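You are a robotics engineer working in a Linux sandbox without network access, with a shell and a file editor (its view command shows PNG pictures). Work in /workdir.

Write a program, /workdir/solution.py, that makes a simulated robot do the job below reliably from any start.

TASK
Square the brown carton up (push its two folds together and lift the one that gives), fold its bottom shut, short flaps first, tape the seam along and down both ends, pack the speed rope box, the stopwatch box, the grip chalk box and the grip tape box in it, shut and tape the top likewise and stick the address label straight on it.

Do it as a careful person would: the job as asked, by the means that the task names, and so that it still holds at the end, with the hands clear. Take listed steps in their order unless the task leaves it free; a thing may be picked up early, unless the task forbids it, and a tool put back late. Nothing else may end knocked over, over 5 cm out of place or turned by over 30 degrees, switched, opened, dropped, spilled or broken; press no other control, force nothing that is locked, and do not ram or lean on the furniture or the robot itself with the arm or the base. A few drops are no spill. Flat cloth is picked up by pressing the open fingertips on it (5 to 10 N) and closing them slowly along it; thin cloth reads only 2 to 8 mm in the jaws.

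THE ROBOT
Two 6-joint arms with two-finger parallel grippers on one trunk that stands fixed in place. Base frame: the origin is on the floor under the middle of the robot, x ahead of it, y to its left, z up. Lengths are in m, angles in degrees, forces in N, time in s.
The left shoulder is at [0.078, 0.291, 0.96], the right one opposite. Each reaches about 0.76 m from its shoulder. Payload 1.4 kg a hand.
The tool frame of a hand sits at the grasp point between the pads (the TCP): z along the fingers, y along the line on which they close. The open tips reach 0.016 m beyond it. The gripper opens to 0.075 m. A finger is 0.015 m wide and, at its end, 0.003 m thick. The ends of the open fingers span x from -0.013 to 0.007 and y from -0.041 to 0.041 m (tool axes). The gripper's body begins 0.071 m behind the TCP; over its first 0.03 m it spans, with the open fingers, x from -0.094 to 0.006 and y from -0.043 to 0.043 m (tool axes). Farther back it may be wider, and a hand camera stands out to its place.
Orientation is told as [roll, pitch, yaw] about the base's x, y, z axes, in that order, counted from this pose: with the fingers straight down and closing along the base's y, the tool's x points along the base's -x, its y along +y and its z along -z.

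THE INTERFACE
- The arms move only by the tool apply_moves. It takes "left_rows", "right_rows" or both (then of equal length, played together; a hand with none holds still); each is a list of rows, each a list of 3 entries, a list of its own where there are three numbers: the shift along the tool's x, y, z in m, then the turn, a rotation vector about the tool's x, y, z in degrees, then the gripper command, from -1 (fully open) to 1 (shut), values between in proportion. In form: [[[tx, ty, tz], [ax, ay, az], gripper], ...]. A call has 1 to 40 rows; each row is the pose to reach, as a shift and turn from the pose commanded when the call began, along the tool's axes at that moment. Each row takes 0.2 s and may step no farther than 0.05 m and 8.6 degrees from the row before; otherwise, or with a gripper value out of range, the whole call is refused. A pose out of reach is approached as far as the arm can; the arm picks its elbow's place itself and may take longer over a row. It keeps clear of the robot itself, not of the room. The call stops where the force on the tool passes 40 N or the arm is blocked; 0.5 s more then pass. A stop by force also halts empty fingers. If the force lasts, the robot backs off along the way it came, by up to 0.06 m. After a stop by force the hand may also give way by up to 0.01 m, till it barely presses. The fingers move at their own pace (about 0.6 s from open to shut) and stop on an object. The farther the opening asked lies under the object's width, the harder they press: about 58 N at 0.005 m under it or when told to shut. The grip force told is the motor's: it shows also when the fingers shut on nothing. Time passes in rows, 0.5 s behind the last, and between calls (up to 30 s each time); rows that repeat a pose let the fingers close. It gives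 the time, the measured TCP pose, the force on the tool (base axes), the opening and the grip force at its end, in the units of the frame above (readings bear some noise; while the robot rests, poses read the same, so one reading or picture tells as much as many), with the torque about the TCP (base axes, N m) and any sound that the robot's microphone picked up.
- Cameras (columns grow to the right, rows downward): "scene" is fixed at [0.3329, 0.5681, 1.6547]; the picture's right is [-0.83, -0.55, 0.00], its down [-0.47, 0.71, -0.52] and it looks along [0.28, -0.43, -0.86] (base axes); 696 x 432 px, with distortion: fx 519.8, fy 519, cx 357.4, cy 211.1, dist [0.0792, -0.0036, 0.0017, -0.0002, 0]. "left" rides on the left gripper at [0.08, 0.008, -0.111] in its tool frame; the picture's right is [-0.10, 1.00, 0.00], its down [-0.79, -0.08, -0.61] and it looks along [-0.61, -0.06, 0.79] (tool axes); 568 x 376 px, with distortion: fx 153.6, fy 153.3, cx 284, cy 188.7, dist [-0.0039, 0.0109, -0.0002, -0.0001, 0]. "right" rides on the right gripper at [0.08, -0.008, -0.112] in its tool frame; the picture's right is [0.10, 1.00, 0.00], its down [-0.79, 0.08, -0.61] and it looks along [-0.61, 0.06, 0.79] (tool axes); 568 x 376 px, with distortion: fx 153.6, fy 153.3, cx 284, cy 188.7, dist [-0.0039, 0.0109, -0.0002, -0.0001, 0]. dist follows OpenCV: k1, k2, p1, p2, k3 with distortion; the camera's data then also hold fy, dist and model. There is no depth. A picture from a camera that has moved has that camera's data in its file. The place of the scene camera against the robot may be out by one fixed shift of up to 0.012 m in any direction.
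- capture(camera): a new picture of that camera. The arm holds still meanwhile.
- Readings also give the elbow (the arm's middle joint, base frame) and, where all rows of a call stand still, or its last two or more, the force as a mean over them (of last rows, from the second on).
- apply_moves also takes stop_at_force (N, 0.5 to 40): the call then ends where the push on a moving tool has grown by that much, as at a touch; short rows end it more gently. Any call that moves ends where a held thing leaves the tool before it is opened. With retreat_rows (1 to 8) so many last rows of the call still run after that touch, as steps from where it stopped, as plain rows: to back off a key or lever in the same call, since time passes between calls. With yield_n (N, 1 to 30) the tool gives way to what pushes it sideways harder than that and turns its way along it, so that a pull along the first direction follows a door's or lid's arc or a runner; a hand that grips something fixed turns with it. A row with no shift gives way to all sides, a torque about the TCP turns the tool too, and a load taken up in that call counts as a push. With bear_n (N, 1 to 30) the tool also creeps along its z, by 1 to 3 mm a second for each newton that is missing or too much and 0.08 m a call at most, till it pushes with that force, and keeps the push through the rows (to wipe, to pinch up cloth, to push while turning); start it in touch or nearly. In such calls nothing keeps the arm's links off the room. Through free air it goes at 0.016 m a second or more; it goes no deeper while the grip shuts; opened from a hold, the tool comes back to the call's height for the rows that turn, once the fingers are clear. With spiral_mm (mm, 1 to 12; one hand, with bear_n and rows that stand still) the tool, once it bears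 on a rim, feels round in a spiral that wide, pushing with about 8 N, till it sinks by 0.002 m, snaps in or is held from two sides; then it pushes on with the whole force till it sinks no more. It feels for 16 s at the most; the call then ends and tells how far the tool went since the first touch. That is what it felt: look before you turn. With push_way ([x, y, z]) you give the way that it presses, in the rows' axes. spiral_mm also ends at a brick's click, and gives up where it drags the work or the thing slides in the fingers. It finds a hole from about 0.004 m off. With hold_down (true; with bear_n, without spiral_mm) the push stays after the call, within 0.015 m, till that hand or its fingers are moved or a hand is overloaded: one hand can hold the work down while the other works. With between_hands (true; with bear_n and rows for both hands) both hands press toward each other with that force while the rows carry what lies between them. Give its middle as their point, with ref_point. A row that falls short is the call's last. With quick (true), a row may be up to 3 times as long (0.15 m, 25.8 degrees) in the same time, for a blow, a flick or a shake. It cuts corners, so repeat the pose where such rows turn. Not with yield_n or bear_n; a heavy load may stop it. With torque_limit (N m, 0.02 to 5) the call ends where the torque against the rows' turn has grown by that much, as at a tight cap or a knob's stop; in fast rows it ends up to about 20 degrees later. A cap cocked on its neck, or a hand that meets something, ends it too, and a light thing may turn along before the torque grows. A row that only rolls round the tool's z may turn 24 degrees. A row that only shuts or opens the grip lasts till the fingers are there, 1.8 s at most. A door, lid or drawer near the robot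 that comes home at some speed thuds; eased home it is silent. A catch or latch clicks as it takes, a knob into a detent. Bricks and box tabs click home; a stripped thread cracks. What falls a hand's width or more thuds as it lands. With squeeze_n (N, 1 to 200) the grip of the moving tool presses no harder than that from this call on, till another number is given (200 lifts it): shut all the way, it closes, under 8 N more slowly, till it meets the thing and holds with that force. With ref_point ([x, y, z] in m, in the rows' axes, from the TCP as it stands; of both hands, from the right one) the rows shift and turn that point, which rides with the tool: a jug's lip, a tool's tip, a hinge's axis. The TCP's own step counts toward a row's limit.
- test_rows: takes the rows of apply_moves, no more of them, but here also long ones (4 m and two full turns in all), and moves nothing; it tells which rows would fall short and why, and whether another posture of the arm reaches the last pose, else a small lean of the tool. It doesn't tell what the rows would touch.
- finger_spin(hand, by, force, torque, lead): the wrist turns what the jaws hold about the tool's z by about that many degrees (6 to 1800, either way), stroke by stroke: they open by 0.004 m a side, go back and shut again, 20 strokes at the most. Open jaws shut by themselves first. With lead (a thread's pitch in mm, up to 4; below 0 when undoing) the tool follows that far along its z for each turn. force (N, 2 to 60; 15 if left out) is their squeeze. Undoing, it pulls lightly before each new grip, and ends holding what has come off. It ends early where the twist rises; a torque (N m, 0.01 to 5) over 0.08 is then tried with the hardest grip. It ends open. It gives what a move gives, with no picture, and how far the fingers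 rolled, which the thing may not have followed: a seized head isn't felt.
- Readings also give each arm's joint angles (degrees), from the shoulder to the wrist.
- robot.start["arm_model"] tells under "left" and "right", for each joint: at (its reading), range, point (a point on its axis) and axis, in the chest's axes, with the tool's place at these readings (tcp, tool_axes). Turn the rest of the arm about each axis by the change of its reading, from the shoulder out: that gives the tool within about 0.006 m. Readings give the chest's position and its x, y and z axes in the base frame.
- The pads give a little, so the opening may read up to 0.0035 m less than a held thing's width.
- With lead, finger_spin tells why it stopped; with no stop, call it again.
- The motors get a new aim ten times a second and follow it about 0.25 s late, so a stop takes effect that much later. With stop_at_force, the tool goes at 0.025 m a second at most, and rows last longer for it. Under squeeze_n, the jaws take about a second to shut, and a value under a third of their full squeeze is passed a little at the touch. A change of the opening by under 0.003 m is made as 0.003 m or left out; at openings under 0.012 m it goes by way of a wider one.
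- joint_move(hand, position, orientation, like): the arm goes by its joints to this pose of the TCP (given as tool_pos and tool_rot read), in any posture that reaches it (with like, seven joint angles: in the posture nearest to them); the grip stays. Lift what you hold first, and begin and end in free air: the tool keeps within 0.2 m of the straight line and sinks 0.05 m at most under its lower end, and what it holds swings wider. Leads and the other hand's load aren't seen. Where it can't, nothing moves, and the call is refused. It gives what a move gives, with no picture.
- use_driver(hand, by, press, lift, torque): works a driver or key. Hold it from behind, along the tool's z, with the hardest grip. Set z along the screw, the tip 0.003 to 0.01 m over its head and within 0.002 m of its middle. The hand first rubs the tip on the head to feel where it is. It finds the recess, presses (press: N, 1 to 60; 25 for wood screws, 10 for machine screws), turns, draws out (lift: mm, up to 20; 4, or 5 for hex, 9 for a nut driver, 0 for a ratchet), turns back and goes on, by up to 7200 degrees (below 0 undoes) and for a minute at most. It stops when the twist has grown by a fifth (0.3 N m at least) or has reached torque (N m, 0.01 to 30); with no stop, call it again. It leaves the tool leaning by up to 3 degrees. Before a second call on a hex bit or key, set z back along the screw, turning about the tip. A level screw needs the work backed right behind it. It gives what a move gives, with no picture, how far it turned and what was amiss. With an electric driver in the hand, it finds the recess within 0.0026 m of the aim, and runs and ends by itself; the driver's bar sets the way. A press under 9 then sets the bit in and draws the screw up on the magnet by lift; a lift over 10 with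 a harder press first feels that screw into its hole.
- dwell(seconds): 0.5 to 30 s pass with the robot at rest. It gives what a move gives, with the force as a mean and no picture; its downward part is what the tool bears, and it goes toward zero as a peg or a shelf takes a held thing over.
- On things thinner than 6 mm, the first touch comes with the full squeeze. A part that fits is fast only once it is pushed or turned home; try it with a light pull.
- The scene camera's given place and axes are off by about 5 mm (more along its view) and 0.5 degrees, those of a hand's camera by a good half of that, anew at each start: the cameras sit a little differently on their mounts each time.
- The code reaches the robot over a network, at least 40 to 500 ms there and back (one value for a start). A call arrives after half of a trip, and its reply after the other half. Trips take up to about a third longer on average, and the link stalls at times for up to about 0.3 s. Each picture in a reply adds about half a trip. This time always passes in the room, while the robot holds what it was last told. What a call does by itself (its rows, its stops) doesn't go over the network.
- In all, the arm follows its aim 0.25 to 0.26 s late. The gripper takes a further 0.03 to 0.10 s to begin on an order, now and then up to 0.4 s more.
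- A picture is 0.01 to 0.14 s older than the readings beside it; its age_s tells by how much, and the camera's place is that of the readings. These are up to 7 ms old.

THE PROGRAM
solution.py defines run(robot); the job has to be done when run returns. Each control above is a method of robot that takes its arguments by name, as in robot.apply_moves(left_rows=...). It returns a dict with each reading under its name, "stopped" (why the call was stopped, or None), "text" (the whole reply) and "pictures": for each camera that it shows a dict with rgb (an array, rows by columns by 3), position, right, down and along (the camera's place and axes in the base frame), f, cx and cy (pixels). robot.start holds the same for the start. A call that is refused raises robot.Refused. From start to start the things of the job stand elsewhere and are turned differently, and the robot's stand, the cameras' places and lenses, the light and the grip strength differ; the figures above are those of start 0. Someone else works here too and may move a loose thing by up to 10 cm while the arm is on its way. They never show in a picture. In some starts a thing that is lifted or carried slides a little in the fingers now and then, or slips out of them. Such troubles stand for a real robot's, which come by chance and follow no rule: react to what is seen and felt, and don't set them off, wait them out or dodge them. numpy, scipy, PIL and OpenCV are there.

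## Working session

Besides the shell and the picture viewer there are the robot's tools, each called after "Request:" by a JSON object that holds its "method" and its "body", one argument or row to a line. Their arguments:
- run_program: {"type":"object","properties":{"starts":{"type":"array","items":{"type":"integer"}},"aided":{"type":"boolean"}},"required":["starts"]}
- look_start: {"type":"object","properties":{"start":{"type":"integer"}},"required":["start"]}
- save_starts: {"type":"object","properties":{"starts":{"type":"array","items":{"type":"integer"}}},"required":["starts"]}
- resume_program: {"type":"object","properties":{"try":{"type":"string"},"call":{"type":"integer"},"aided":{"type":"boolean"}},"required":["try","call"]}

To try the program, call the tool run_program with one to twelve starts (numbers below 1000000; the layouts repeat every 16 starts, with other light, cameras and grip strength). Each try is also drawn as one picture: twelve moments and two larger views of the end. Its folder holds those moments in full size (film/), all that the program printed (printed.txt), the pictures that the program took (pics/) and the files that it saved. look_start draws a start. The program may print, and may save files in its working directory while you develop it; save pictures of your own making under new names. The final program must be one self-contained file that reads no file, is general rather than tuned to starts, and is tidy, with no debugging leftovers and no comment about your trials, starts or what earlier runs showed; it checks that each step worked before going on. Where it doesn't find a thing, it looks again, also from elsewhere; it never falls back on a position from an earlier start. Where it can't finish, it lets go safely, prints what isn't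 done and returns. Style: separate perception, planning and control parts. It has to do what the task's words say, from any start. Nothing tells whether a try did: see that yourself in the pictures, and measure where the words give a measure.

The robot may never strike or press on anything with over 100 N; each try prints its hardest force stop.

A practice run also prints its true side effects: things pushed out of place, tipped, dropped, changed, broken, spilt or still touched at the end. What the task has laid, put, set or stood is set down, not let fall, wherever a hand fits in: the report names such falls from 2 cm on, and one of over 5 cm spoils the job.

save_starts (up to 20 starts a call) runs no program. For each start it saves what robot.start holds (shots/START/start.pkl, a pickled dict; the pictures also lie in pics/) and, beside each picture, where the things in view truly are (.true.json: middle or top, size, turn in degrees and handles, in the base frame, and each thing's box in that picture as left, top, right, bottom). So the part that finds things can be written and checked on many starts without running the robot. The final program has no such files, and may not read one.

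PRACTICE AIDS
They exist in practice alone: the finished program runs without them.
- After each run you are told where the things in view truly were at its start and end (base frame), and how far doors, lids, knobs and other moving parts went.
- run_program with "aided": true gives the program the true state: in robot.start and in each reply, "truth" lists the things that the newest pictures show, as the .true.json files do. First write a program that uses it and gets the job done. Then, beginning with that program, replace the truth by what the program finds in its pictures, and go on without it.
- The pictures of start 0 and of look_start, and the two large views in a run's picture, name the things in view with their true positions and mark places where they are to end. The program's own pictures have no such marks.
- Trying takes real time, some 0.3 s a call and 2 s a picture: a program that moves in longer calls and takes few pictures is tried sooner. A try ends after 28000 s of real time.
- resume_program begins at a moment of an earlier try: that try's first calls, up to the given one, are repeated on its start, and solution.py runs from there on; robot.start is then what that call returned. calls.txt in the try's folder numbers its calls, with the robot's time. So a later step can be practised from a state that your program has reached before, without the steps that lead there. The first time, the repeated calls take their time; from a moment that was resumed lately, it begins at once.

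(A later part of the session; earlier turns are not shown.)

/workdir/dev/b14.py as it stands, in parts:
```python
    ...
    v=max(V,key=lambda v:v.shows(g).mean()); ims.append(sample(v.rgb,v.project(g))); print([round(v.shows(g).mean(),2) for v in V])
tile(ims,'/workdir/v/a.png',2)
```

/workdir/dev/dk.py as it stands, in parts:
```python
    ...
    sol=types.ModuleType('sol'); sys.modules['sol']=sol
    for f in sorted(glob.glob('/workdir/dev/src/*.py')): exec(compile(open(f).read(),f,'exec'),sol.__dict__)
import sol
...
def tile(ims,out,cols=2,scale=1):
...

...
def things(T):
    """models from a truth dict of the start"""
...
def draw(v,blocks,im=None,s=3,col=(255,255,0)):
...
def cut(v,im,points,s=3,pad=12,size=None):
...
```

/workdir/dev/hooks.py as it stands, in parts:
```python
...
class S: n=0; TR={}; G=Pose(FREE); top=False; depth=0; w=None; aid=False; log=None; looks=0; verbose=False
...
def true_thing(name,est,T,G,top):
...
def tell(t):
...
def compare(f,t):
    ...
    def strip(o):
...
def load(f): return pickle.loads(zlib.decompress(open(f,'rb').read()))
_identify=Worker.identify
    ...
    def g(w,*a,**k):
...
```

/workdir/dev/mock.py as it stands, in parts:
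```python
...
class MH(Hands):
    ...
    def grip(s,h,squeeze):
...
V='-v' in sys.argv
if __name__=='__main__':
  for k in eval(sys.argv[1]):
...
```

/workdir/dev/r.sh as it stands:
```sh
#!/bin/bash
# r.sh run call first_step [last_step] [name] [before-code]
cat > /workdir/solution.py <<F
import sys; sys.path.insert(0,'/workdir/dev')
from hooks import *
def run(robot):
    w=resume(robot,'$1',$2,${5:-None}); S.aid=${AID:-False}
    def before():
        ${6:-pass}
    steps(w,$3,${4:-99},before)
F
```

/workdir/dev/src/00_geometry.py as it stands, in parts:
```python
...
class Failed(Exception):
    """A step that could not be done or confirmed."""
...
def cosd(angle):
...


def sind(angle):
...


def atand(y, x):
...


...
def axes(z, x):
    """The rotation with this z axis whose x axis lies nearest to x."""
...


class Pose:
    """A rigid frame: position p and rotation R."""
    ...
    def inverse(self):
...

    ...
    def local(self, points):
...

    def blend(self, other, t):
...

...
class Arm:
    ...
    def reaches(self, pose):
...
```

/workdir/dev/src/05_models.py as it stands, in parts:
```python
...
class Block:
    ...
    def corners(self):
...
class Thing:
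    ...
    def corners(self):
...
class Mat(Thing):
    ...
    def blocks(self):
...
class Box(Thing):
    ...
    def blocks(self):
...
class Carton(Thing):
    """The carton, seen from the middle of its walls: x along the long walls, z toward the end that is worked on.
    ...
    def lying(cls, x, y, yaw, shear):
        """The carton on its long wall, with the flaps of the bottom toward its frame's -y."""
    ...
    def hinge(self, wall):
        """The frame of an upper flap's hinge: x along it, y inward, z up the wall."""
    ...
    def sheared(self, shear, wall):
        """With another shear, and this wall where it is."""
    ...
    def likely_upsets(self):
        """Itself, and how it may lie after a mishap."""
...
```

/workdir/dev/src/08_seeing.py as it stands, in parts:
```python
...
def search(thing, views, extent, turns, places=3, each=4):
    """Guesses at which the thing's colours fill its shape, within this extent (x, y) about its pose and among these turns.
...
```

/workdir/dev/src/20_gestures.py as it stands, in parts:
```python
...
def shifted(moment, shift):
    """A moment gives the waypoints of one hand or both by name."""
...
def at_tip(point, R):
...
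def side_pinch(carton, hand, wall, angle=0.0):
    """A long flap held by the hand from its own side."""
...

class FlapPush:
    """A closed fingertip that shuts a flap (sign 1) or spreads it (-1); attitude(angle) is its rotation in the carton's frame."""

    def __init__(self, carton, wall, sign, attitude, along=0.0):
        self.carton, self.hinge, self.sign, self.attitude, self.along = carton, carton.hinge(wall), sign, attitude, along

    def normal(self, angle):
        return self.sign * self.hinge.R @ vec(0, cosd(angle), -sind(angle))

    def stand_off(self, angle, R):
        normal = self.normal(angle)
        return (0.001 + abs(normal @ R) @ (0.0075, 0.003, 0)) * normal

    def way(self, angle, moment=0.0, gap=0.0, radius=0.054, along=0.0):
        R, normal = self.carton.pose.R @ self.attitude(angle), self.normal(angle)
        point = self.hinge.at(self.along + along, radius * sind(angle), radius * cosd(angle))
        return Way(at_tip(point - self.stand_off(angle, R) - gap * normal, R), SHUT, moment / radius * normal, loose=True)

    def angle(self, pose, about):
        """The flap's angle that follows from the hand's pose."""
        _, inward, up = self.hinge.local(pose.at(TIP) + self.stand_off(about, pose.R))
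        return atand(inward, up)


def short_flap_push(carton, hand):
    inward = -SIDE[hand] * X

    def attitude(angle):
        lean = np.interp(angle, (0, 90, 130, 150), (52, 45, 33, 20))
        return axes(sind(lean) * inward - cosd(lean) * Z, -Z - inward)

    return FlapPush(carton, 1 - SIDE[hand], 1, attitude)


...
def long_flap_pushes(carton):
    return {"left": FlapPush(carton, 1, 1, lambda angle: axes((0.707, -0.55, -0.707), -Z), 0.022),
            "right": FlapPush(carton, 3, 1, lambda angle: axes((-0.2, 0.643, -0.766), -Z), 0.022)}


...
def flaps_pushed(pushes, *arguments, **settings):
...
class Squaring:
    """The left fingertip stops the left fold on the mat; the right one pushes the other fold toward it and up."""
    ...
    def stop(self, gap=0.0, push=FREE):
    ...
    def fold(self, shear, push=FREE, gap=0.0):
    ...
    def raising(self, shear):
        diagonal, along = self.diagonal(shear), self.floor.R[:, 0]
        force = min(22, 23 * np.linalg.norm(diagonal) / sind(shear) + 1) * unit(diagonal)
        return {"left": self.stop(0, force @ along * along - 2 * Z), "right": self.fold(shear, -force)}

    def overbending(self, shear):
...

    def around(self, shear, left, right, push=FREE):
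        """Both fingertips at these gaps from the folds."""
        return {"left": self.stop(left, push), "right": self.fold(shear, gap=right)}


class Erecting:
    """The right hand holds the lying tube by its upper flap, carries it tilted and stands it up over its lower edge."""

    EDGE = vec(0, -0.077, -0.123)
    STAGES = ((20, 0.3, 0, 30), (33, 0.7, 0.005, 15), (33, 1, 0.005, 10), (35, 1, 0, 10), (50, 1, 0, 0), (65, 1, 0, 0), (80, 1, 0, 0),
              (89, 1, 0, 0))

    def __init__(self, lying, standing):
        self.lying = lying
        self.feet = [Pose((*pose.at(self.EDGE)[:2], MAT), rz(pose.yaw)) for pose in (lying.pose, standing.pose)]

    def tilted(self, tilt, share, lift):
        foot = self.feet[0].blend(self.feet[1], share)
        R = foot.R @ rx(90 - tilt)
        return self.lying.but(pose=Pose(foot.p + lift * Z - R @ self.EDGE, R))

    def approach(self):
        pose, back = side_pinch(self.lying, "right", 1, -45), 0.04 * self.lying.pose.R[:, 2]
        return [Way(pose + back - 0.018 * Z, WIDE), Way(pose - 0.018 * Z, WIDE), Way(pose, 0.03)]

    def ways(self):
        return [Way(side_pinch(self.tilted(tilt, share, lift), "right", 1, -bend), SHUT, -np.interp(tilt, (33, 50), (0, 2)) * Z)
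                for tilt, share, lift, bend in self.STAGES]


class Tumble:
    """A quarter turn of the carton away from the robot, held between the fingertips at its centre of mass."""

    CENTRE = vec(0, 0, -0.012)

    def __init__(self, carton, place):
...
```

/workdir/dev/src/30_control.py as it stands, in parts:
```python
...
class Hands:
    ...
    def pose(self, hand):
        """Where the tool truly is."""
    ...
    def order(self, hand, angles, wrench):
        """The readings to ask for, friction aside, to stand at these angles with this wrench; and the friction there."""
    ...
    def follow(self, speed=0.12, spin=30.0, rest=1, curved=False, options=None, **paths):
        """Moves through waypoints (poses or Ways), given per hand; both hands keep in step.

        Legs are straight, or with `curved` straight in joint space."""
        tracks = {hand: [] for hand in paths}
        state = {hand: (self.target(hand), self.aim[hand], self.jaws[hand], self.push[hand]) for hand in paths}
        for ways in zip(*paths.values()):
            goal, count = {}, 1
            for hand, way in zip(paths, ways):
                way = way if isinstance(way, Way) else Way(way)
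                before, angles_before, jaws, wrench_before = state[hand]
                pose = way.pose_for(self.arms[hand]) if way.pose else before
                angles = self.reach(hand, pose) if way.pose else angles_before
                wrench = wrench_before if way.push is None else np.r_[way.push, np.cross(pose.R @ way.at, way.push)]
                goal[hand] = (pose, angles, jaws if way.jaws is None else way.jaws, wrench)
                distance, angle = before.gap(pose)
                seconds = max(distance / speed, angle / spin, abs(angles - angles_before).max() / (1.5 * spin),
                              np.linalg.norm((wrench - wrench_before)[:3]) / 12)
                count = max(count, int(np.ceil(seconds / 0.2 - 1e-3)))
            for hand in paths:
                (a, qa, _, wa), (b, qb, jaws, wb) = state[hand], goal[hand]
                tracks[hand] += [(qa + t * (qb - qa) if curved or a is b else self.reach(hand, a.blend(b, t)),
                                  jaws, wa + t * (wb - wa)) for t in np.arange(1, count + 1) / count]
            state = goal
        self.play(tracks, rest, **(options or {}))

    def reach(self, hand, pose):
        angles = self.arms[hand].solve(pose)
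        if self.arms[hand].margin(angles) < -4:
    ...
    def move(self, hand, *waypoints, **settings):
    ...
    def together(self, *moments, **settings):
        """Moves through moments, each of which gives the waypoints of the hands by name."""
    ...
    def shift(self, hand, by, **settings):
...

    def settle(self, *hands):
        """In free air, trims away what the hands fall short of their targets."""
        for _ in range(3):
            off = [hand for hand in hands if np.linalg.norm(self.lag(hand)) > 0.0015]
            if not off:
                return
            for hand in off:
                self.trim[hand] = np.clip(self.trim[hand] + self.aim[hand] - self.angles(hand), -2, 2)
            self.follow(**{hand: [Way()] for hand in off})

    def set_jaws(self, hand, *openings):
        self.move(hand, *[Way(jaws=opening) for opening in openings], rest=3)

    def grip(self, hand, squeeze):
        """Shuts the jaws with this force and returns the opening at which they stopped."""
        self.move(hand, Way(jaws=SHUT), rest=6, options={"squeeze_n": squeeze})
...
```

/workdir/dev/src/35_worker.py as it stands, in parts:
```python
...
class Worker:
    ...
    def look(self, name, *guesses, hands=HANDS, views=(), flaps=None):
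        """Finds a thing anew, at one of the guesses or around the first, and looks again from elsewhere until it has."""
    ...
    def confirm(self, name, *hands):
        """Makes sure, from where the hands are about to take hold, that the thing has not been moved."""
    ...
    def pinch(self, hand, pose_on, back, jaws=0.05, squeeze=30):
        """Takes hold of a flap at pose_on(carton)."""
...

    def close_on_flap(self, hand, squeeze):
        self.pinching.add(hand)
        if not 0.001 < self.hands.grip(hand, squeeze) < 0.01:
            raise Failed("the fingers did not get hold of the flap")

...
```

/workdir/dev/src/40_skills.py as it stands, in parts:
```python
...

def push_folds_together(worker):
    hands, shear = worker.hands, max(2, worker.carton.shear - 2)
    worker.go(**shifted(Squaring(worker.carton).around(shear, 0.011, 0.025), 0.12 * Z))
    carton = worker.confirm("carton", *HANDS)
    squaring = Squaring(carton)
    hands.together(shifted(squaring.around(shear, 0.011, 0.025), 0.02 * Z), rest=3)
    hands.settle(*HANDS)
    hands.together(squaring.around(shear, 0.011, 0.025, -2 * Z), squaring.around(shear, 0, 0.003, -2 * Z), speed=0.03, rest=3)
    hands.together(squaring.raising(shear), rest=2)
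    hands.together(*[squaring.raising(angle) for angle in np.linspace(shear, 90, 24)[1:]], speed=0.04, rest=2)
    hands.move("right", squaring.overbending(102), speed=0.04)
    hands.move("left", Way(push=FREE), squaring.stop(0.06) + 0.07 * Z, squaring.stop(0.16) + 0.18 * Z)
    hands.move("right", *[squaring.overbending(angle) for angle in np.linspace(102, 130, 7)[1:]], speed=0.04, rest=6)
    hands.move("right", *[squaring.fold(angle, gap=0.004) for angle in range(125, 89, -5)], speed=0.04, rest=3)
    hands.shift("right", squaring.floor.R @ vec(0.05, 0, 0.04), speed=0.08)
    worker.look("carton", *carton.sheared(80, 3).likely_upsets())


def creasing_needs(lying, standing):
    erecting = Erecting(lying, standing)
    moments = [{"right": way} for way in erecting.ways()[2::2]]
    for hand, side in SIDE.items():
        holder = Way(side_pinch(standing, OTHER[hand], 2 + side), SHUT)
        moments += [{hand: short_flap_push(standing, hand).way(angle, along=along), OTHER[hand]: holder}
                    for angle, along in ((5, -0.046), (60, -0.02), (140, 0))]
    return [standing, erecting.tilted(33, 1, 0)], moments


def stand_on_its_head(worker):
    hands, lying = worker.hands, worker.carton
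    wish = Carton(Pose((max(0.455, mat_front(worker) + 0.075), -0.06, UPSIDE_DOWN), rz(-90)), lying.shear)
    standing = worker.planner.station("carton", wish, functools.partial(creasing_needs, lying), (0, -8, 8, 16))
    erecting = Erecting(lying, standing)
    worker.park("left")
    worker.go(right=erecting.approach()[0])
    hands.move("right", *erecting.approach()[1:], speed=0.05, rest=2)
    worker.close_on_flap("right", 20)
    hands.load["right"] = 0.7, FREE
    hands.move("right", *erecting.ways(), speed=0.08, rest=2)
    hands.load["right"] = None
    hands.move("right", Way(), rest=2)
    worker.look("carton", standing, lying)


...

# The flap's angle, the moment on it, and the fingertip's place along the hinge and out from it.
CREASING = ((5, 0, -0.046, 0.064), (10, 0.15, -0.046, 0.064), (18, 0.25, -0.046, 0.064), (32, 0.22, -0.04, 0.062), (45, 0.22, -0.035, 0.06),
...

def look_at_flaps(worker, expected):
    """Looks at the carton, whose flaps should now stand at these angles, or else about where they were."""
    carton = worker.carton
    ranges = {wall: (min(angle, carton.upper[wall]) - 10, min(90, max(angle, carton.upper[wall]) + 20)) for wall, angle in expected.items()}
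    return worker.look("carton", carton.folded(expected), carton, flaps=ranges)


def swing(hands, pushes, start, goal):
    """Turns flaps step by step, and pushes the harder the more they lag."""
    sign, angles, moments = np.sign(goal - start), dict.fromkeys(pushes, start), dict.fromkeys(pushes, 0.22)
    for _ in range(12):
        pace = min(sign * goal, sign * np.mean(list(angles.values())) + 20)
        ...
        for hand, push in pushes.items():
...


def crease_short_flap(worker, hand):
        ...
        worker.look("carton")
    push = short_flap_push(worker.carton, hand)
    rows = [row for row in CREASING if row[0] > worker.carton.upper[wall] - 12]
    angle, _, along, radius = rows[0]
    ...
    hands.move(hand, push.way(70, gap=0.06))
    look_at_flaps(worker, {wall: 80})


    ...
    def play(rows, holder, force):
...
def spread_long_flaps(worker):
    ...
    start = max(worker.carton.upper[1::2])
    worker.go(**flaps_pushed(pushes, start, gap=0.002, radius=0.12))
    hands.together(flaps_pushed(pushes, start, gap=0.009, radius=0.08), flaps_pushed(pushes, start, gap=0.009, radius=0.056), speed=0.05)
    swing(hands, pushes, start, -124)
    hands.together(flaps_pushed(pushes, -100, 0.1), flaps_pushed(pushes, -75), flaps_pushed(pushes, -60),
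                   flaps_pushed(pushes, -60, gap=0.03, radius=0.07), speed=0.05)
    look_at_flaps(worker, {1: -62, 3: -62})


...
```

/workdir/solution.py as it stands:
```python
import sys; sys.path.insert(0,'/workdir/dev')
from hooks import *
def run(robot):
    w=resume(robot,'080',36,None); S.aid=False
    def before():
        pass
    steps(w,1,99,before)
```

```bash
cd /workdir/dev; export OMP_NUM_THREADS=1; cat > lk.py <<'E'
"""lk.py run n [n..]: draws the true (green) and the found (yellow) thing in the views of a look"""
from hooks import *
def get(run,n,kind='id'): return load(sorted(glob.glob(f'/workdir/runs/{run}*/looks/{n:04}_{kind}.pkl'))[-1])
def complete(t,g):
    if t is not None and isinstance(t,Carton): t=t.but(upper=tuple(b if np.isnan(a) else a for a,b in zip(t.upper,g.upper)),lower=tuple(b if np.isnan(a) else a for a,b in zip(t.lower,g.lower)))
    return t
if __name__=='__main__':
    ims=[]
    for n in map(int,sys.argv[2:]):
        (name,guesses,views,known,*a),T,G,top=get(sys.argv[1],n)
        f=_f=sys.modules['hooks']._identify(None,name,guesses,views,known,*a); t=complete(true_thing(name,f or guesses[0],T,G,top),guesses[0])
        print(n,name,f and (tell(f),round(f.support,2),compare(f,t)),t and tell(t))
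        for v in views[-2:]:
            im=cv2.resize(v.rgb,None,fx=3,fy=3,interpolation=cv2.INTER_CUBIC)
            if f: draw(v,f.blocks(),im)
            elif t: draw(v,t.blocks(),im,col=(0,255,0))
            ims.append(cut(v,im,(t or f or guesses[0]).corners(),size=480))
    tile(ims,'/workdir/v/a.png',min(len(ims),4 if len(ims)>6 else 3 if len(ims)>4 else 2))
E
python lk.py 081 90 133 187
```

```text
90 carton ('(0.478,-0.060,0.799) y-100 zz0.0 sh83 up[0 0 0 0]', np.float64(0.43), 'ERR -3,2,-1 y0.2 t0 sh0 up[0 0 0 -0]') (0.480,-0.062,0.800) y-100 zz-0.0 sh83 up[0 0 0 0]
133 carton ('(0.462,-0.056,0.846) y-92 zz1.0 sh75 up[0 0 0 0]', np.float64(0.34), 'ERR 1,-3,0 y-1.0 t0 sh3 up[0 -2 0 -1]') (0.461,-0.053,0.846) y-91 zz1.0 sh72 up[-0 2 0 1]
187 carton None (0.453,-0.087,0.846) y-90 zz1.0 sh86 up[-0 1 2 1]
```

View /workdir/v/a.png

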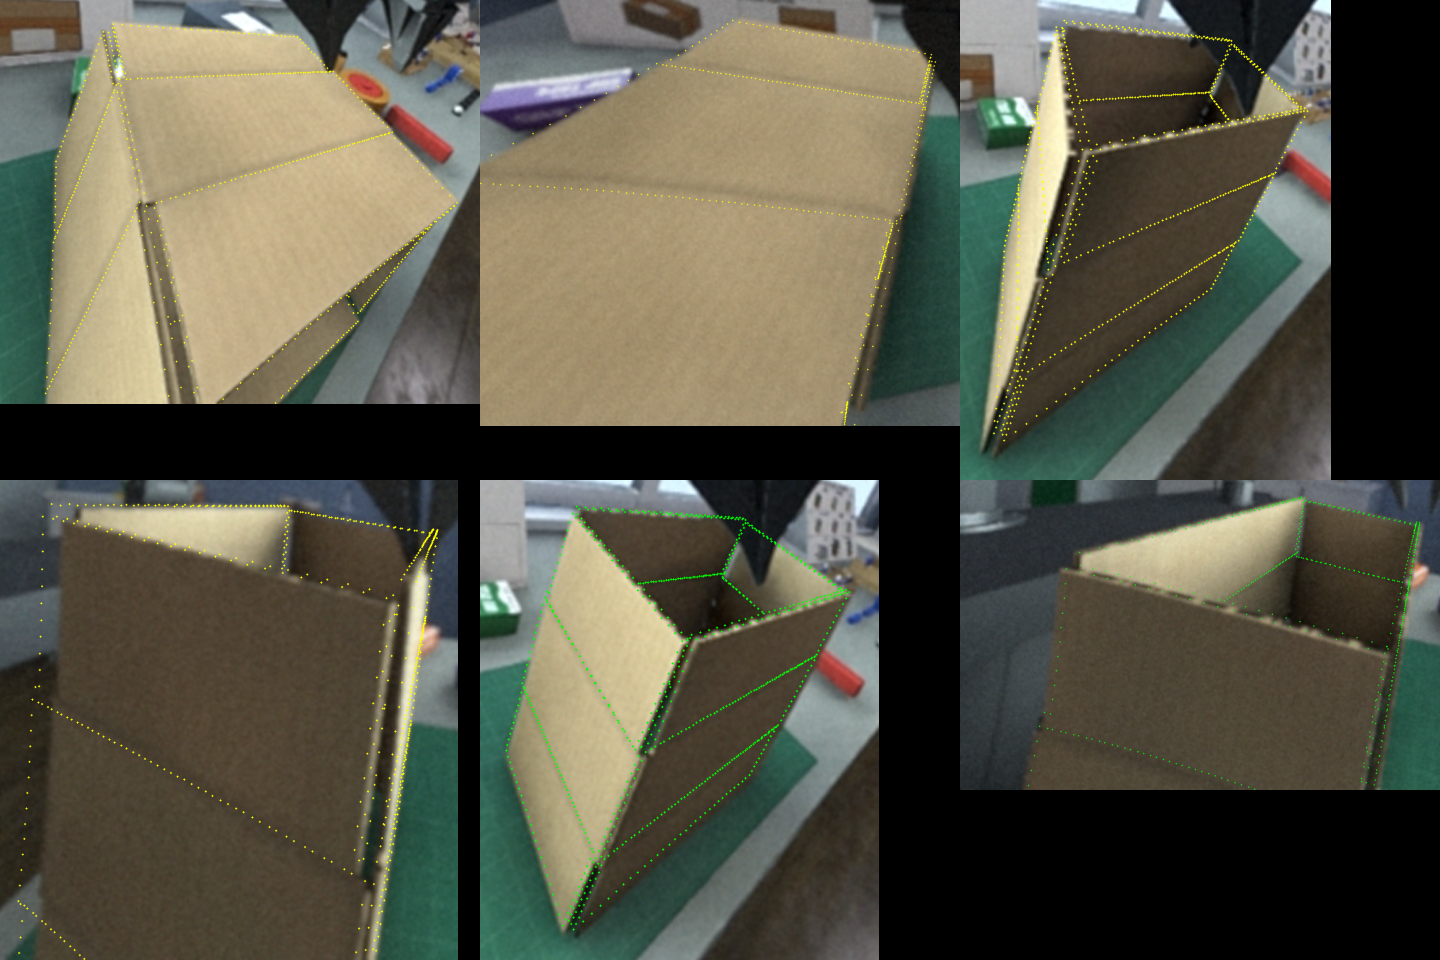

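```bash
cd /workdir/dev; export OMP_NUM_THREADS=1; cat > an32.py <<'E'
from dk import *
arm=Arm('right')
for lean,off in ((45,.04),(55,.03),(62,.02)):
  for x,y,yaw in ((.40,.02,-78),(.42,-.05,-86),(.44,-.24,-85),(.43,-.12,-70),(.47,-.1,-101),(.51,-.23,-92),(.42,-.14,-96),(.5,-.09,-88)):
    c=Carton.lying(x,y,yaw,3.4).sheared(80,3); s=''
    for b in (0,10,20,30,45):
        P=pinch(c,1,c.pose.R[:,0],-b,off,lean); back=0.04*c.pose.R[:,2]
        s+=f' {b}:{min(arm.reaches(P),arm.reaches(P+back)):.0f}'
    print(lean,x,y,yaw,s)
E
python an32.py
```

```text
45 0.4 0.02 -78  0:-45 10:-23 20:-8 30:0 45:13
45 0.42 -0.05 -86  0:-57 10:-34 20:-5 30:3 45:15
45 0.44 -0.24 -85  0:-87 10:-61 20:-8 30:3 45:5
45 0.43 -0.12 -70  0:-85 10:-55 20:-8 30:2 45:15
45 0.47 -0.1 -101  0:-41 10:-18 20:7 30:12 45:22
45 0.51 -0.23 -92  0:-65 10:-37 20:-1 30:6 45:22
45 0.42 -0.14 -96  0:-80 10:-62 20:-10 30:-4 45:9
45 0.5 -0.09 -88  0:-46 10:-24 20:6 30:12 45:24
55 0.4 0.02 -78  0:-46 10:-27 20:-7 30:1 45:13
55 0.42 -0.05 -86  0:-59 10:-39 20:-9 30:3 45:13
55 0.44 -0.24 -85  0:-82 10:-15 20:-21 30:-18 45:-11
55 0.43 -0.12 -70  0:-72 10:-24 20:-1 30:5 45:5
55 0.47 -0.1 -101  0:-43 10:-25 20:-1 30:10 45:18
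55 0.51 -0.23 -92  0:-56 10:-28 20:2 30:9 45:23
55 0.42 -0.14 -96  0:-83 10:-71 20:-29 30:-6 45:5
55 0.5 -0.09 -88  0:-44 10:-24 20:2 30:12 45:23
62 0.4 0.02 -78  0:-44 10:-28 20:-6 30:1 45:13
62 0.42 -0.05 -86  0:-56 10:-39 20:-14 30:3 45:12
62 0.44 -0.24 -85  0:-53 10:-55 20:-50 30:-38 45:-24
62 0.43 -0.12 -70  0:-63 10:-2 20:-4 30:-6 45:-5
62 0.47 -0.1 -101  0:-42 10:-26 20:-6 30:10 45:17
62 0.51 -0.23 -92  0:-49 10:-22 20:6 30:11 45:24
62 0.42 -0.14 -96  0:-81 10:-69 20:-36 30:-7 45:3
62 0.5 -0.09 -88  0:-40 10:-23 20:-1 30:13 45:23
```

```bash
cd /workdir/dev; cat > ed.py <<'E'
"""helpers for editing the sources"""
import re
def sub(f,old,new,n=1):
    p=[x for x in __import__('glob').glob('/workdir/dev/src/*.py') if f in x][0]; s=open(p).read()
    assert s.count(old)>=1 and (n!=1 or s.count(old)==1),(f,old,s.count(old)); open(p,'w').write(s.replace(old,new))
def put(f,head,new):
    """replaces the def/class that begins with head"""
    p=[x for x in __import__('glob').glob('/workdir/dev/src/*.py') if f in x][0]; s=open(p).read()
    ms=list(re.finditer(r'^( *)'+re.escape(head),s,re.M)); assert len(ms)==1,(head,len(ms)); m=ms[0]; ind=len(m.group(1))
    e=re.compile(r'\n+ {0,%d}[^ \n]'%ind).search(s,m.end()); end=e.start() if e else len(s.rstrip('\n'))
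    start=m.start()
    if not new.strip(): start=len(s[:start].rstrip('\n'))
    open(p,'w').write(s[:start]+new.strip('\n')+s[end:])
E
python - <<'E'
from ed import *
put('30_','def settle(','''
    def settle(self, *hands):
        """In free air, trims away what the hands are off their targets."""
        for _ in range(3):
            off = [hand for hand in hands if np.linalg.norm(self.lag(hand)) > 0.002]
            if not off:
                return
            for hand in off:
                error, friction = self.aim[hand] - self.angles(hand), self.order(hand, self.aim[hand], self.push[hand])[1]
                way, astray = np.sign(error), abs(error) > 0.12
                ahead = np.clip(way * (self.lead[hand] + self.trim[hand] + error), 0.8 * friction, friction + 1.5)
                self.lead[hand] = np.where(astray, way * friction, self.lead[hand])
                self.trim[hand] = np.where(astray, way * (ahead - friction), self.trim[hand])
            self.follow(**{hand: [Way()] for hand in off})
''')
sub('30_','''            state = goal
        self.play(''','''            state = goal
        for hand, track in tracks.items():
            (before, _, _), (angles, jaws, wrench) = ([(self.aim[hand], 0, 0)] + track)[-2:]
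            track[-1:-1] = [(before + t * (angles - before), jaws, wrench) for t in (0.6, 0.88) if rest]
        self.play(''')
put('20_','class Erecting','''
class Erecting:
    """The right hand wedges the upper flap of the lying tube in its jaws, carries the tube tilted and stands it up over its far edge."""

    EDGE, DEPTH, SLOPE = vec(0, -0.077, -0.123), 0.031, 45
    STAGES = ((12, 0.1, 0), (22, 0.3, 0), (33, 0.7, 0.005), (33, 1, 0.005), (38, 1, 0), (50, 1, 0), (65, 1, 0), (80, 1, 0), (89, 1, 0))

    def __init__(self, lying, standing):
        self.lying = lying
        self.feet = [Pose((*pose.at(self.EDGE)[:2], MAT), rz(pose.yaw)) for pose in (lying.pose, standing.pose)]

    def tilted(self, tilt, share, lift):
        foot = self.feet[0].blend(self.feet[1], share)
        R = foot.R @ rx(90 - tilt)
        return self.lying.but(pose=Pose(foot.p + lift * Z - R @ self.EDGE, R))

    def wedging(self, carton, tilt, opening=None):
        """The hand, no flatter than it can be, with the flap's edge on its lower finger."""
        angle = max(0, self.SLOPE - tilt)
        opening = opening or self.DEPTH * sind(angle) / cosd(angle)
        edge = carton.hinge(1) @ Pose(carton.FLAP * Z)
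        return edge @ Pose(FREE, rx(angle)) @ (edge.inverse() @ side_pinch(carton, "right", 1) - opening / 2 * Y)

    def approach(self):
        out = self.lying.pose.R[:, 2]
        return [Way(self.wedging(self.lying, 0, opening) + far * out, opening) for opening, far in ((0.06, 0.05), (0.06, -0.002), (0.038, -0.004))]

    def ways(self):
        return [Way(self.wedging(self.tilted(*stage), stage[0]), SHUT, -np.interp(stage[0], (33, 50), (0, 2)) * Z) for stage in self.STAGES]
''')
put('20_','def around(','''
    def around(self, shear, left, right, push=FREE):
        """Both fingertips at these gaps from the folds."""
        return {"left": self.stop(left, 4 * push), "right": self.fold(shear, push, right)}
''')
sub('20_','force @ along * along - 2 * Z)','0.8 * force @ along * along - 8 * Z)')
put('40_','def push_folds_together','''
def push_folds_together(worker):
    hands, shear = worker.hands, max(2, worker.carton.shear - 2)
    worker.go(**shifted(Squaring(worker.carton).around(shear, 0.008, 0.02), 0.12 * Z))
    carton = worker.confirm("carton", *HANDS)
    squaring = Squaring(carton)
    hands.together(shifted(squaring.around(shear, 0.008, 0.02), 0.012 * Z))
    hands.settle(*HANDS)
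    hands.together(shifted(squaring.around(shear, 0.008, 0.02), -0.002 * Z), squaring.around(shear, 0.008, 0.02, -2 * Z), speed=0.03, rest=2)
    along = squaring.floor.R[:, 0]
    squaring = Squaring(carton.but(pose=carton.pose - (0.008 + hands.lag("left") @ along) * along))
    hands.move("right", squaring.fold(shear, -3 * along - 2 * Z), speed=0.03, rest=2)
    hands.together(squaring.raising(shear), rest=2)
    for low, high in itertools.pairwise(np.linspace(shear, 90, 4)):
        if max(np.linalg.norm(hands.lag(hand)) for hand in HANDS) > 0.035:
            raise Failed("the fingers slipped off the folds")
        hands.together(*[squaring.raising(angle) for angle in np.linspace(low, high, 9)[1:]], speed=0.04)
    hands.move("right", squaring.overbending(102), speed=0.04)
    hands.move("left", Way(push=FREE), squaring.stop(0.06) + 0.07 * Z, squaring.stop(0.16) + 0.18 * Z)
    hands.move("right", *[squaring.overbending(angle) for angle in np.linspace(102, 130, 7)[1:]], speed=0.04, rest=6)
    hands.move("right", *[squaring.fold(angle, gap=0.004) for angle in range(125, 89, -5)], speed=0.04, rest=3)
    hands.shift("right", squaring.floor.R @ vec(0.05, 0, 0.04), speed=0.08)
    worker.look("carton", *carton.sheared(80, 3).likely_upsets())
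''')
sub('40_','''    worker.close_on_flap("right", 20)
    hands.load["right"] = 0.7, FREE
    hands.move("right", *erecting.ways(), speed=0.08, rest=2)
''','''    worker.close_on_flap("right", 8, 0.045)
    hands.load["right"] = 0.7, FREE
    hands.move("right", *erecting.ways()[:2], speed=0.06)
    worker.close_on_flap("right", 20, 0.03)
    hands.move("right", *erecting.ways()[2:], speed=0.08, rest=2)
''')
put('35_','def close_on_flap','''
    def close_on_flap(self, hand, squeeze, widest=0.01):
        self.pinching.add(hand)
        if not 0.001 < self.hands.grip(hand, squeeze) < widest:
            raise Failed("the fingers did not get hold of the flap")
''')
# closed-loop flap turning
put('40_','def swing','''
def swing(hands, pushes, start, goal, holder=None):
    """Turns flaps step by step, and pushes the harder the more they lag. A hand that holds the carton pushes back."""
    sign, angles, moments = np.sign(goal - start), dict.fromkeys(pushes, start), dict.fromkeys(pushes, 0.15)
    for _ in range(int(abs(goal - start) / 10) + 8):
        pace = min(sign * goal, sign * np.mean(list(angles.values())) + 14)
        ahead = {hand: sign * min(pace, sign * angle + 14) for hand, angle in angles.items()}
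        ways = {hand: push.way(ahead[hand], moments[hand]) for hand, push in pushes.items()}
        if holder:
            ways[holder] = Way(push=ways[OTHER[holder]].push * (-1, -1, 0) - 2 * Z)
        hands.together(ways, speed=0.04)
        for hand, push in pushes.items():
            angles[hand] = push.angle(hands.pose(hand), ahead[hand])
            moments[hand] = np.clip(moments[hand] + 0.008 * sign * (ahead[hand] - angles[hand]), 0.1, 0.5)
        if all(sign * (goal - angle) < 5 for angle in angles.values()):
            return
''')
put('20_','class FlapPush','''
class FlapPush:
    """A closed fingertip that shuts a flap (sign 1) or spreads it (-1).

    attitude(angle) is its rotation in the carton's frame, spot(angle) its place along the hinge and out from it."""

    def __init__(self, carton, wall, sign, attitude, spot=lambda angle: (0, 0.053)):
        self.carton, self.hinge, self.sign, self.attitude, self.spot = carton, carton.hinge(wall), sign, attitude, spot

    def normal(self, angle):
        return self.sign * self.hinge.R @ vec(0, cosd(angle), -sind(angle))

    def stand_off(self, angle, R):
        normal = self.normal(angle)
        return (0.001 + abs(normal @ R) @ (0.0075, 0.003, 0)) * normal

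    def way(self, angle, moment=0.0, gap=0.0, beyond=0.0):
        R, normal, (along, radius) = self.carton.pose.R @ self.attitude(angle), self.normal(angle), self.spot(angle)
        point = self.hinge.at(along, (radius + beyond) * sind(angle), (radius + beyond) * cosd(angle))
        return Way(at_tip(point - self.stand_off(angle, R) - gap * normal, R), SHUT, moment / radius * normal, loose=True)

    def angle(self, pose, about):
        """The flap's angle that follows from the hand's pose."""
        _, inward, up = self.hinge.local(pose.at(TIP) + self.stand_off(about, pose.R))
        return atand(inward, up)
''')
put('20_','def short_flap_push','''
def short_flap_push(carton, hand, aside=0.0):
    """On an open tube the push begins aside, next to the wall that is held; else it would shear the tube."""
    inward = -SIDE[hand] * X

    def attitude(angle):
        lean = np.interp(angle, (0, 90, 130, 150), (52, 45, 33, 20))
        return axes(sind(lean) * inward - cosd(lean) * Z, -Z - inward)

    def spot(angle):
        return np.interp(angle, (18, 32, 60, 90), (1, 0.9, 0.5, 0)) * -aside, np.interp(angle, (20, 110), (0.062, 0.05))

    return FlapPush(carton, 1 - SIDE[hand], 1, attitude, spot)
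''')
sub('20_','-Z), 0.022)','-Z), lambda angle: (0.022, 0.054))',2)
sub('40_','''short_flap_push(standing, hand).way(angle, along=along), OTHER[hand]: holder}
                    for angle, along in ((5, -0.046), (60, -0.02), (140, 0))]''','''short_flap_push(standing, hand, 0.057).way(angle), OTHER[hand]: holder} for angle in (5, 60, 140)]''')
s=open('src/40_skills.py').read(); a=s.index("# The flap's angle, the moment"); b=s.index("def look_at_flaps"); open('src/40_skills.py','w').write(s[:a]+s[b:])
s=open('src/40_skills.py').read(); a=s.index("    push = short_flap_push(worker.carton, hand)\n"); b=s.index("    look_at_flaps(worker, {wall: 80})")
open('src/40_skills.py','w').write(s[:a]+'''    square, start = worker.carton.sheared(90, 2 + SIDE[hand]), worker.carton.upper[wall]
    push = short_flap_push(square, hand, 0.057)
    worker.go(**{hand: push.way(start, gap=0.06, beyond=0.04 * (start < 30))})
    hands.move(hand, push.way(start, gap=0.018), speed=0.06)
    hands.settle(hand)
    swing(hands, {hand: push}, start, 140, holder)
    hands.together(*[{hand: push.way(angle), holder: Way(push=-2 * Z)} for angle in (110, 90, 75)], speed=0.05)
    hands.move(hand, push.way(70, gap=0.06))
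    worker.things["carton"] = square
'''+s[b:])
sub('40_','gap=0.002, radius=0.12))','gap=0.002, beyond=0.067))')
sub('40_','gap=0.009, radius=0.08), flaps_pushed(pushes, start, gap=0.009, radius=0.056)','gap=0.009, beyond=0.027), flaps_pushed(pushes, start, gap=0.009)')
sub('40_','gap=0.03, radius=0.07)','gap=0.03, beyond=0.017)')
E
grep -n "radius" src/40_skills.py; python mock.py '[3]' | cut -c1-400; AID=True ./r.sh 080 36 1
```

```text
== 3 ok calls 407 rows 4670 pics 87 16s
   stand/crea (0.46,-0.06,-90) 1.0 bring/need (0.49,-0.07,-33) 1.0 bring/tumb (0.45,-0.07,-0) 1.0 tumbl/tumb (0.45,-0.07,-0) 1.0 tumbl/tumb (0.46,-0.07,-42) 1.0 bring/pack (0.42,-0.18,-0) 1.0 bring/need (0.53,-0.08,-28) 0.8 [slack turn_long_flap:252 -30]
   put_gun:343 tape gun r -18; ferry:531 speed rope l -21; shove_rope:594 speed rope r -10; shove_rope:595 speed rope r -9; ferry:531 grip chalk r -19; ferry:531 grip chalk l -22; ferry:531 grip tape l -22; part_boxes:604 grip tape r -12; part_boxes:605 grip tape r -12; ferry:531 stopwatch l -17; take_label:639 label feeder r -4; lay_label:653 apart -6
```

Request:
{"method": "resume_program", "body": {
  "try": "080_start3",
  "call": 36,
  "aided": true
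}}

```text
start 3: the program ran to its end; ended at 311 s after 112 calls; force stops 0; side effects: none; picture: runs/082_start3/film.png
truly, at the start (base frame, m): brown carton middle [0.482, -0.024, 0.724], turned -102.0 degrees; speed rope box middle [0.516, 0.324, 0.738], turned 65.0 degrees; brown carton inside top [0.441, -0.016, 0.8], turned -102.0 degrees; stopwatch box middle [0.387, 0.178, 0.735], turned 100.0 degrees; grip chalk box middle [0.701, -0.032, 0.738], turned -16.0 degrees; grip tape box middle [0.638, 0.22, 0.737], turned 117.0 degrees; address label middle [0.746, -0.263, 0.795], turned -77.0 degrees; brown carton back bottom flap middle [0.367, -0.153, 0.733], turned to 0.0 degrees (shut 90.0, open 0.0); brown carton left bottom flap middle [0.406, 0.017, 0.73], turned to 0.0 degrees (shut 90.0, open 0.0); brown carton back wall middle [0.451, -0.171, 0.733], turned to 178.0 degrees (shut 90.0, open 0.0); brown carton front bottom flap middle [0.397, -0.007, 0.724], turned to 0.0 degrees (shut 90.0, open 0.0); brown carton left wall middle [0.487, 0.0, 0.73], turned to 2.0 degrees (shut 90.0, open 0.0); brown carton back top flap middle [0.536, -0.189, 0.733], turned to 0.0 degrees (shut 90.0, open 0.0); brown carton left top flap middle [0.568, -0.016, 0.73], turned to 0.0 degrees (shut 90.0, open 0.0); brown carton front top flap middle [0.567, -0.042, 0.724], turned to 0.0 degrees (shut 90.0, open 0.0); red tape gun middle [0.51, -0.42, 0.749], turned 1.0 degrees
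truly, at the end (base frame, m): brown carton middle [0.593, 0.233, 0.723], turned -105.0 degrees; speed rope box middle [0.546, 0.428, 0.738], turned 75.0 degrees; brown carton inside top [0.552, 0.244, 0.799], turned -105.0 degrees; stopwatch box middle [0.386, 0.182, 0.735], turned 101.0 degrees; grip chalk box middle [0.701, -0.032, 0.738], turned -16.0 degrees; grip tape box middle [0.692, 0.337, 0.737], turned 165.0 degrees; address label middle [0.746, -0.263, 0.795], turned -77.0 degrees; brown carton back wall middle [0.567, 0.136, 0.838], turned to 132.7 degrees (shut 90.0, open 0.0); brown carton back bottom flap middle [0.483, 0.158, 0.838], turned to 0.1 degrees (shut 90.0, open 0.0); brown carton right wall middle [0.554, 0.086, 0.78], turned to 47.3 degrees (shut 90.0, open 0.0); brown carton back top flap middle [0.65, 0.114, 0.838], turned to 0.0 degrees (shut 90.0, open 0.0); brown carton right bottom flap middle [0.474, 0.107, 0.78], turned to -0.0 degrees (shut 90.0, open 0.0); brown carton right top flap middle [0.634, 0.066, 0.781], turned to 1.2 degrees (shut 90.0, open 0.0); brown carton left bottom flap middle [0.525, 0.303, 0.78], turned to 1.1 degrees (shut 90.0, open 0.0); brown carton left wall middle [0.605, 0.282, 0.781], turned to 47.3 degrees (shut 90.0, open 0.0); brown carton left top flap middle [0.685, 0.262, 0.781], turned to -0.1 degrees (shut 90.0, open 0.0)
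truly, parts that move: brown carton back bottom flap turns from 90 (shut) to 0 (open) degrees: 0 at the start, 0 to 0.1 on the way, 0.1 at the end; brown carton left bottom flap turns from 90 (shut) to 0 (open) degrees: 0 at the start, -0.2 to 1.1 on the way, 1.1 at the end; brown carton back wall turns from 90 (shut) to 0 (open) degrees: 178 at the start, 80 to 178 on the way, 132.7 at the end; brown carton front bottom flap turns from 90 (shut) to 0 (open) degrees: 0 at the start, 0 to 2.9 on the way, 1.1 at the end; brown carton left wall turns from 90 (shut) to 0 (open) degrees: 2 at the start, 2 to 100 on the way, 47.3 at the end; brown carton back top flap turns from 90 (shut) to 0 (open) degrees: 0 at the start, 0 to 0 on the way, 0 at the end; brown carton left top flap turns from 90 (shut) to 0 (open) degrees: 0 at the start, -0.4 to 0 on the way, -0.1 at the end; brown carton front top flap turns from 90 (shut) to 0 (open) degrees: 0 at the start, 0 to 2.2 on the way, 1.2 at the end
While trying to square the carton up: the fingers slipped off the folds
While trying to square the carton up: the fingers slipped off the folds
While trying to square the carton up: the fingers slipped off the folds
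While trying to square the carton up: the fingers slipped off the folds
While trying to square the carton up: the fingers slipped off the folds
STOPPED could not square the carton up
```

```bash
cd /workdir; cat > dev/m.sh <<'E'
#!/bin/bash
# m.sh first last [run]: moves between these calls
d=$(ls -d /workdir/runs/${3:-}*/ | tail -1)
awk -v a=$1 -v b=$2 '$1>=a && $1<=b' $d/moves.txt | sed -E 's/ [0-9]+s ([a-z_]{1,7})[a-z_]*:/ \1:/; s/\[ +/[/g; s/ +/ /g; s/ w0\.0//g; s/ (bw|rw)=[-0-9]+//g; s/ [a-z]{3}=-?[01]\b//g; s/lag//g; s/, /,/g; s/0\.([0-9]{1,3})/.\1/g' | cut -c1-170
E
chmod +x dev/m.sh; dev/m.sh 37 70; cut -c1-150 runs/082_start3/trace.txt | head -20
```

```text
37 push_fo:123 l [1 4 5] F[0 1 1] | [.482,-.024,.724] y-102 t0 lw=2
38 push_fo:123 r [3 -2 5] F[0 -1 2] | [.482,-.024,.724] y-102 t0 lw=2
41 push_fo:126 l [2 4 0] F[0 1 1] r [1 -2 2] F[0 -1 1] | [.482,-.024,.724] y-102 t0 lw=2
42 push_fo:127 l [0 -1 1] F[0 0 0] r [3 1 2] F[0 0 1] | [.482,-.024,.724] y-102 t0 lw=2
43 push_fo:127 r [1 1 2] F[0 0 0] | [.482,-.024,.724] y-102 t0 lw=2
44 push_fo:127 r [-2 1 1] F[0 0 -1] | [.482,-.024,.724] y-102 t0 lw=2
45 push_fo:128 l [2 -1 0] F[0 -1 -9] r [8 2 4] F[0 0 0] | [.482,-.024,.724] y-102 t0 lw=2
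46 push_fo:131 r [12 18 4] F[3 7 -7] | [.482,-.024,.724] y-102 t0 lw=2
47 push_fo:132 l [4 -1 0] F[-3 -17 -8] r [4 -8 -1] F[4 19 3] | [.487,-.009,.724] y-102 t0 lw=2
48 push_fo:136 l [1 -7 1] F[-2 -14 -10] r [8 -12 -2] F[4 13 -3] | [.487,-.005,.724] y-103 t0 lw=32
49 push_fo:136 l [1 -6 0] F[-1 -9 -10] r [4 -21 -3] F[2 5 -4] | [.487,-.005,.725] y-103 t1 lw=66
50 push_fo:136 l [1 -7 0] F[-1 -7 -11] r [-1 -25 11] F[1 2 -1] | [.487,-.006,.727] y-103 t1 lw=98
51 push_fo:137 r [5 -3 7] F[1 1 -1] | [.487,-.006,.726] y-103 t1 lw=100
52 push_fo:138 l [1 0 4] F[0 0 1] | [.522,.099,.736] y-109 t6 lw=54
53 push_fo:139 r [6 2 9] F[0 1 0] | [.557,.171,.735] y-114 t6 fbf=3 lw=43
54 push_fo:140 r [-1 0 3] F[0 0 0] | [.557,.171,.734] y-113 t6 fbf=2 lw=43
55 push_fo:141 r [0 1 2] F[0 0 0] | [.557,.171,.734] y-113 t6 fbf=2 lw=43
56 push_fo:142 l [2 4 1] F[0 2 2] | [.557,.171,.734] y-113 t6 fbf=2
59 push_fo:123 l [-4 -9 -4] F[1 -2 -3] | [.557,.171,.734] y-113 t6 fbf=2 lw=43
60 push_fo:123 r [0 -3 -1] F[1 1 -6] | [.557,.171,.734] y-113 t6 fbf=2 lw=43
63 push_fo:126 l [2 -1 4] F[-1 0 1] r [2 -2 2] F[0 -1 2] | [.557,.171,.734] y-113 t6 fbf=2 lw=43
64 push_fo:127 l [2 0 5] F[-1 1 2] r [2 2 4] F[0 0 0] | [.557,.171,.734] y-113 t6 fbf=2 lw=43
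65 push_fo:127 l [1 0 2] F[0 0 0] r [1 1 3] F[0 0 0] | [.557,.171,.734] y-113 t6 fbf=2 lw=43
66 push_fo:127 l [1 1 1] F[0 0 0] r [1 1 3] F[0 0 0] | [.557,.171,.734] y-113 t6 fbf=2 lw=43
67 push_fo:128 l [4 0 0] F[1 0 -6] r [6 5 10] F[0 0 0] | [.557,.171,.734] y-113 t6 fbf=2 lw=43
68 push_fo:131 r [-3 -3 -5] F[1 2 -3] | [.559,.172,.733] y-113 t6 lw=46
69 push_fo:132 l [7 4 0] F[-2 -8 -6] r [-31 -81 -28] F[0 -1 1] | [.56,.176,.735] y-112 t6 lw=78
70 square_:179 l [-3 -4 -4] F[1 -1 0] | [.564,.18,.735] y-113 t6 lw=75
36 52s square_up
 36 52s push_folds_together
    ~40 carton 2v (0.471,-0.095,0.729) y-101 zz0.0 sh4 up[0 0 0 0] sup0.53 ERR -1,1,0 y0.1 t1 sh0 up[0 0 0 0] 0.3s 
    ~58 carton 2v NOT FOUND 0.7s true (0.546,0.120,0.787) y-113 zz0.1 sh43 up[-0 0 -0 2]
 58 115s push_folds_together
    ~62 carton 2v NOT FOUND 0.5s true (0.546,0.120,0.787) y-113 zz0.1 sh43 up[-0 0 -0 2]
  69 FAILED in push_folds_together: the fingers slipped off the folds
   PRINT While trying to square the carton up: the fingers slipped off the folds
 69 141s recover
    ~76 carton 2v NOT FOUND 0.7s true (0.557,0.135,0.791) y-111 zz0.1 sh47 up[-0 0 1 1]
 76 156s push_folds_together
    ~80 carton 2v NOT FOUND 0.5s true (0.557,0.135,0.791) y-111 zz0.1 sh47 up[-0 0 1 1]
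  87 FAILED in push_folds_together: the fingers slipped off the folds
   PRINT While trying to square the carton up: the fingers slipped off the folds
 87 180s recover
    ~94 carton 2v NOT FOUND 0.7s true (0.568,0.148,0.781) y-107 zz-0.0 sh47 up[-0 0 1 1]
 94 194s push_folds_together
    ~98 carton 2v NOT FOUND 0.5s true (0.568,0.148,0.781) y-107 zz-0.0 sh47 up[-0 0 1 1]
  105 FAILED in push_folds_together: the fingers slipped off the folds
   PRINT While trying to square the carton up: the fingers slipped off the folds
```

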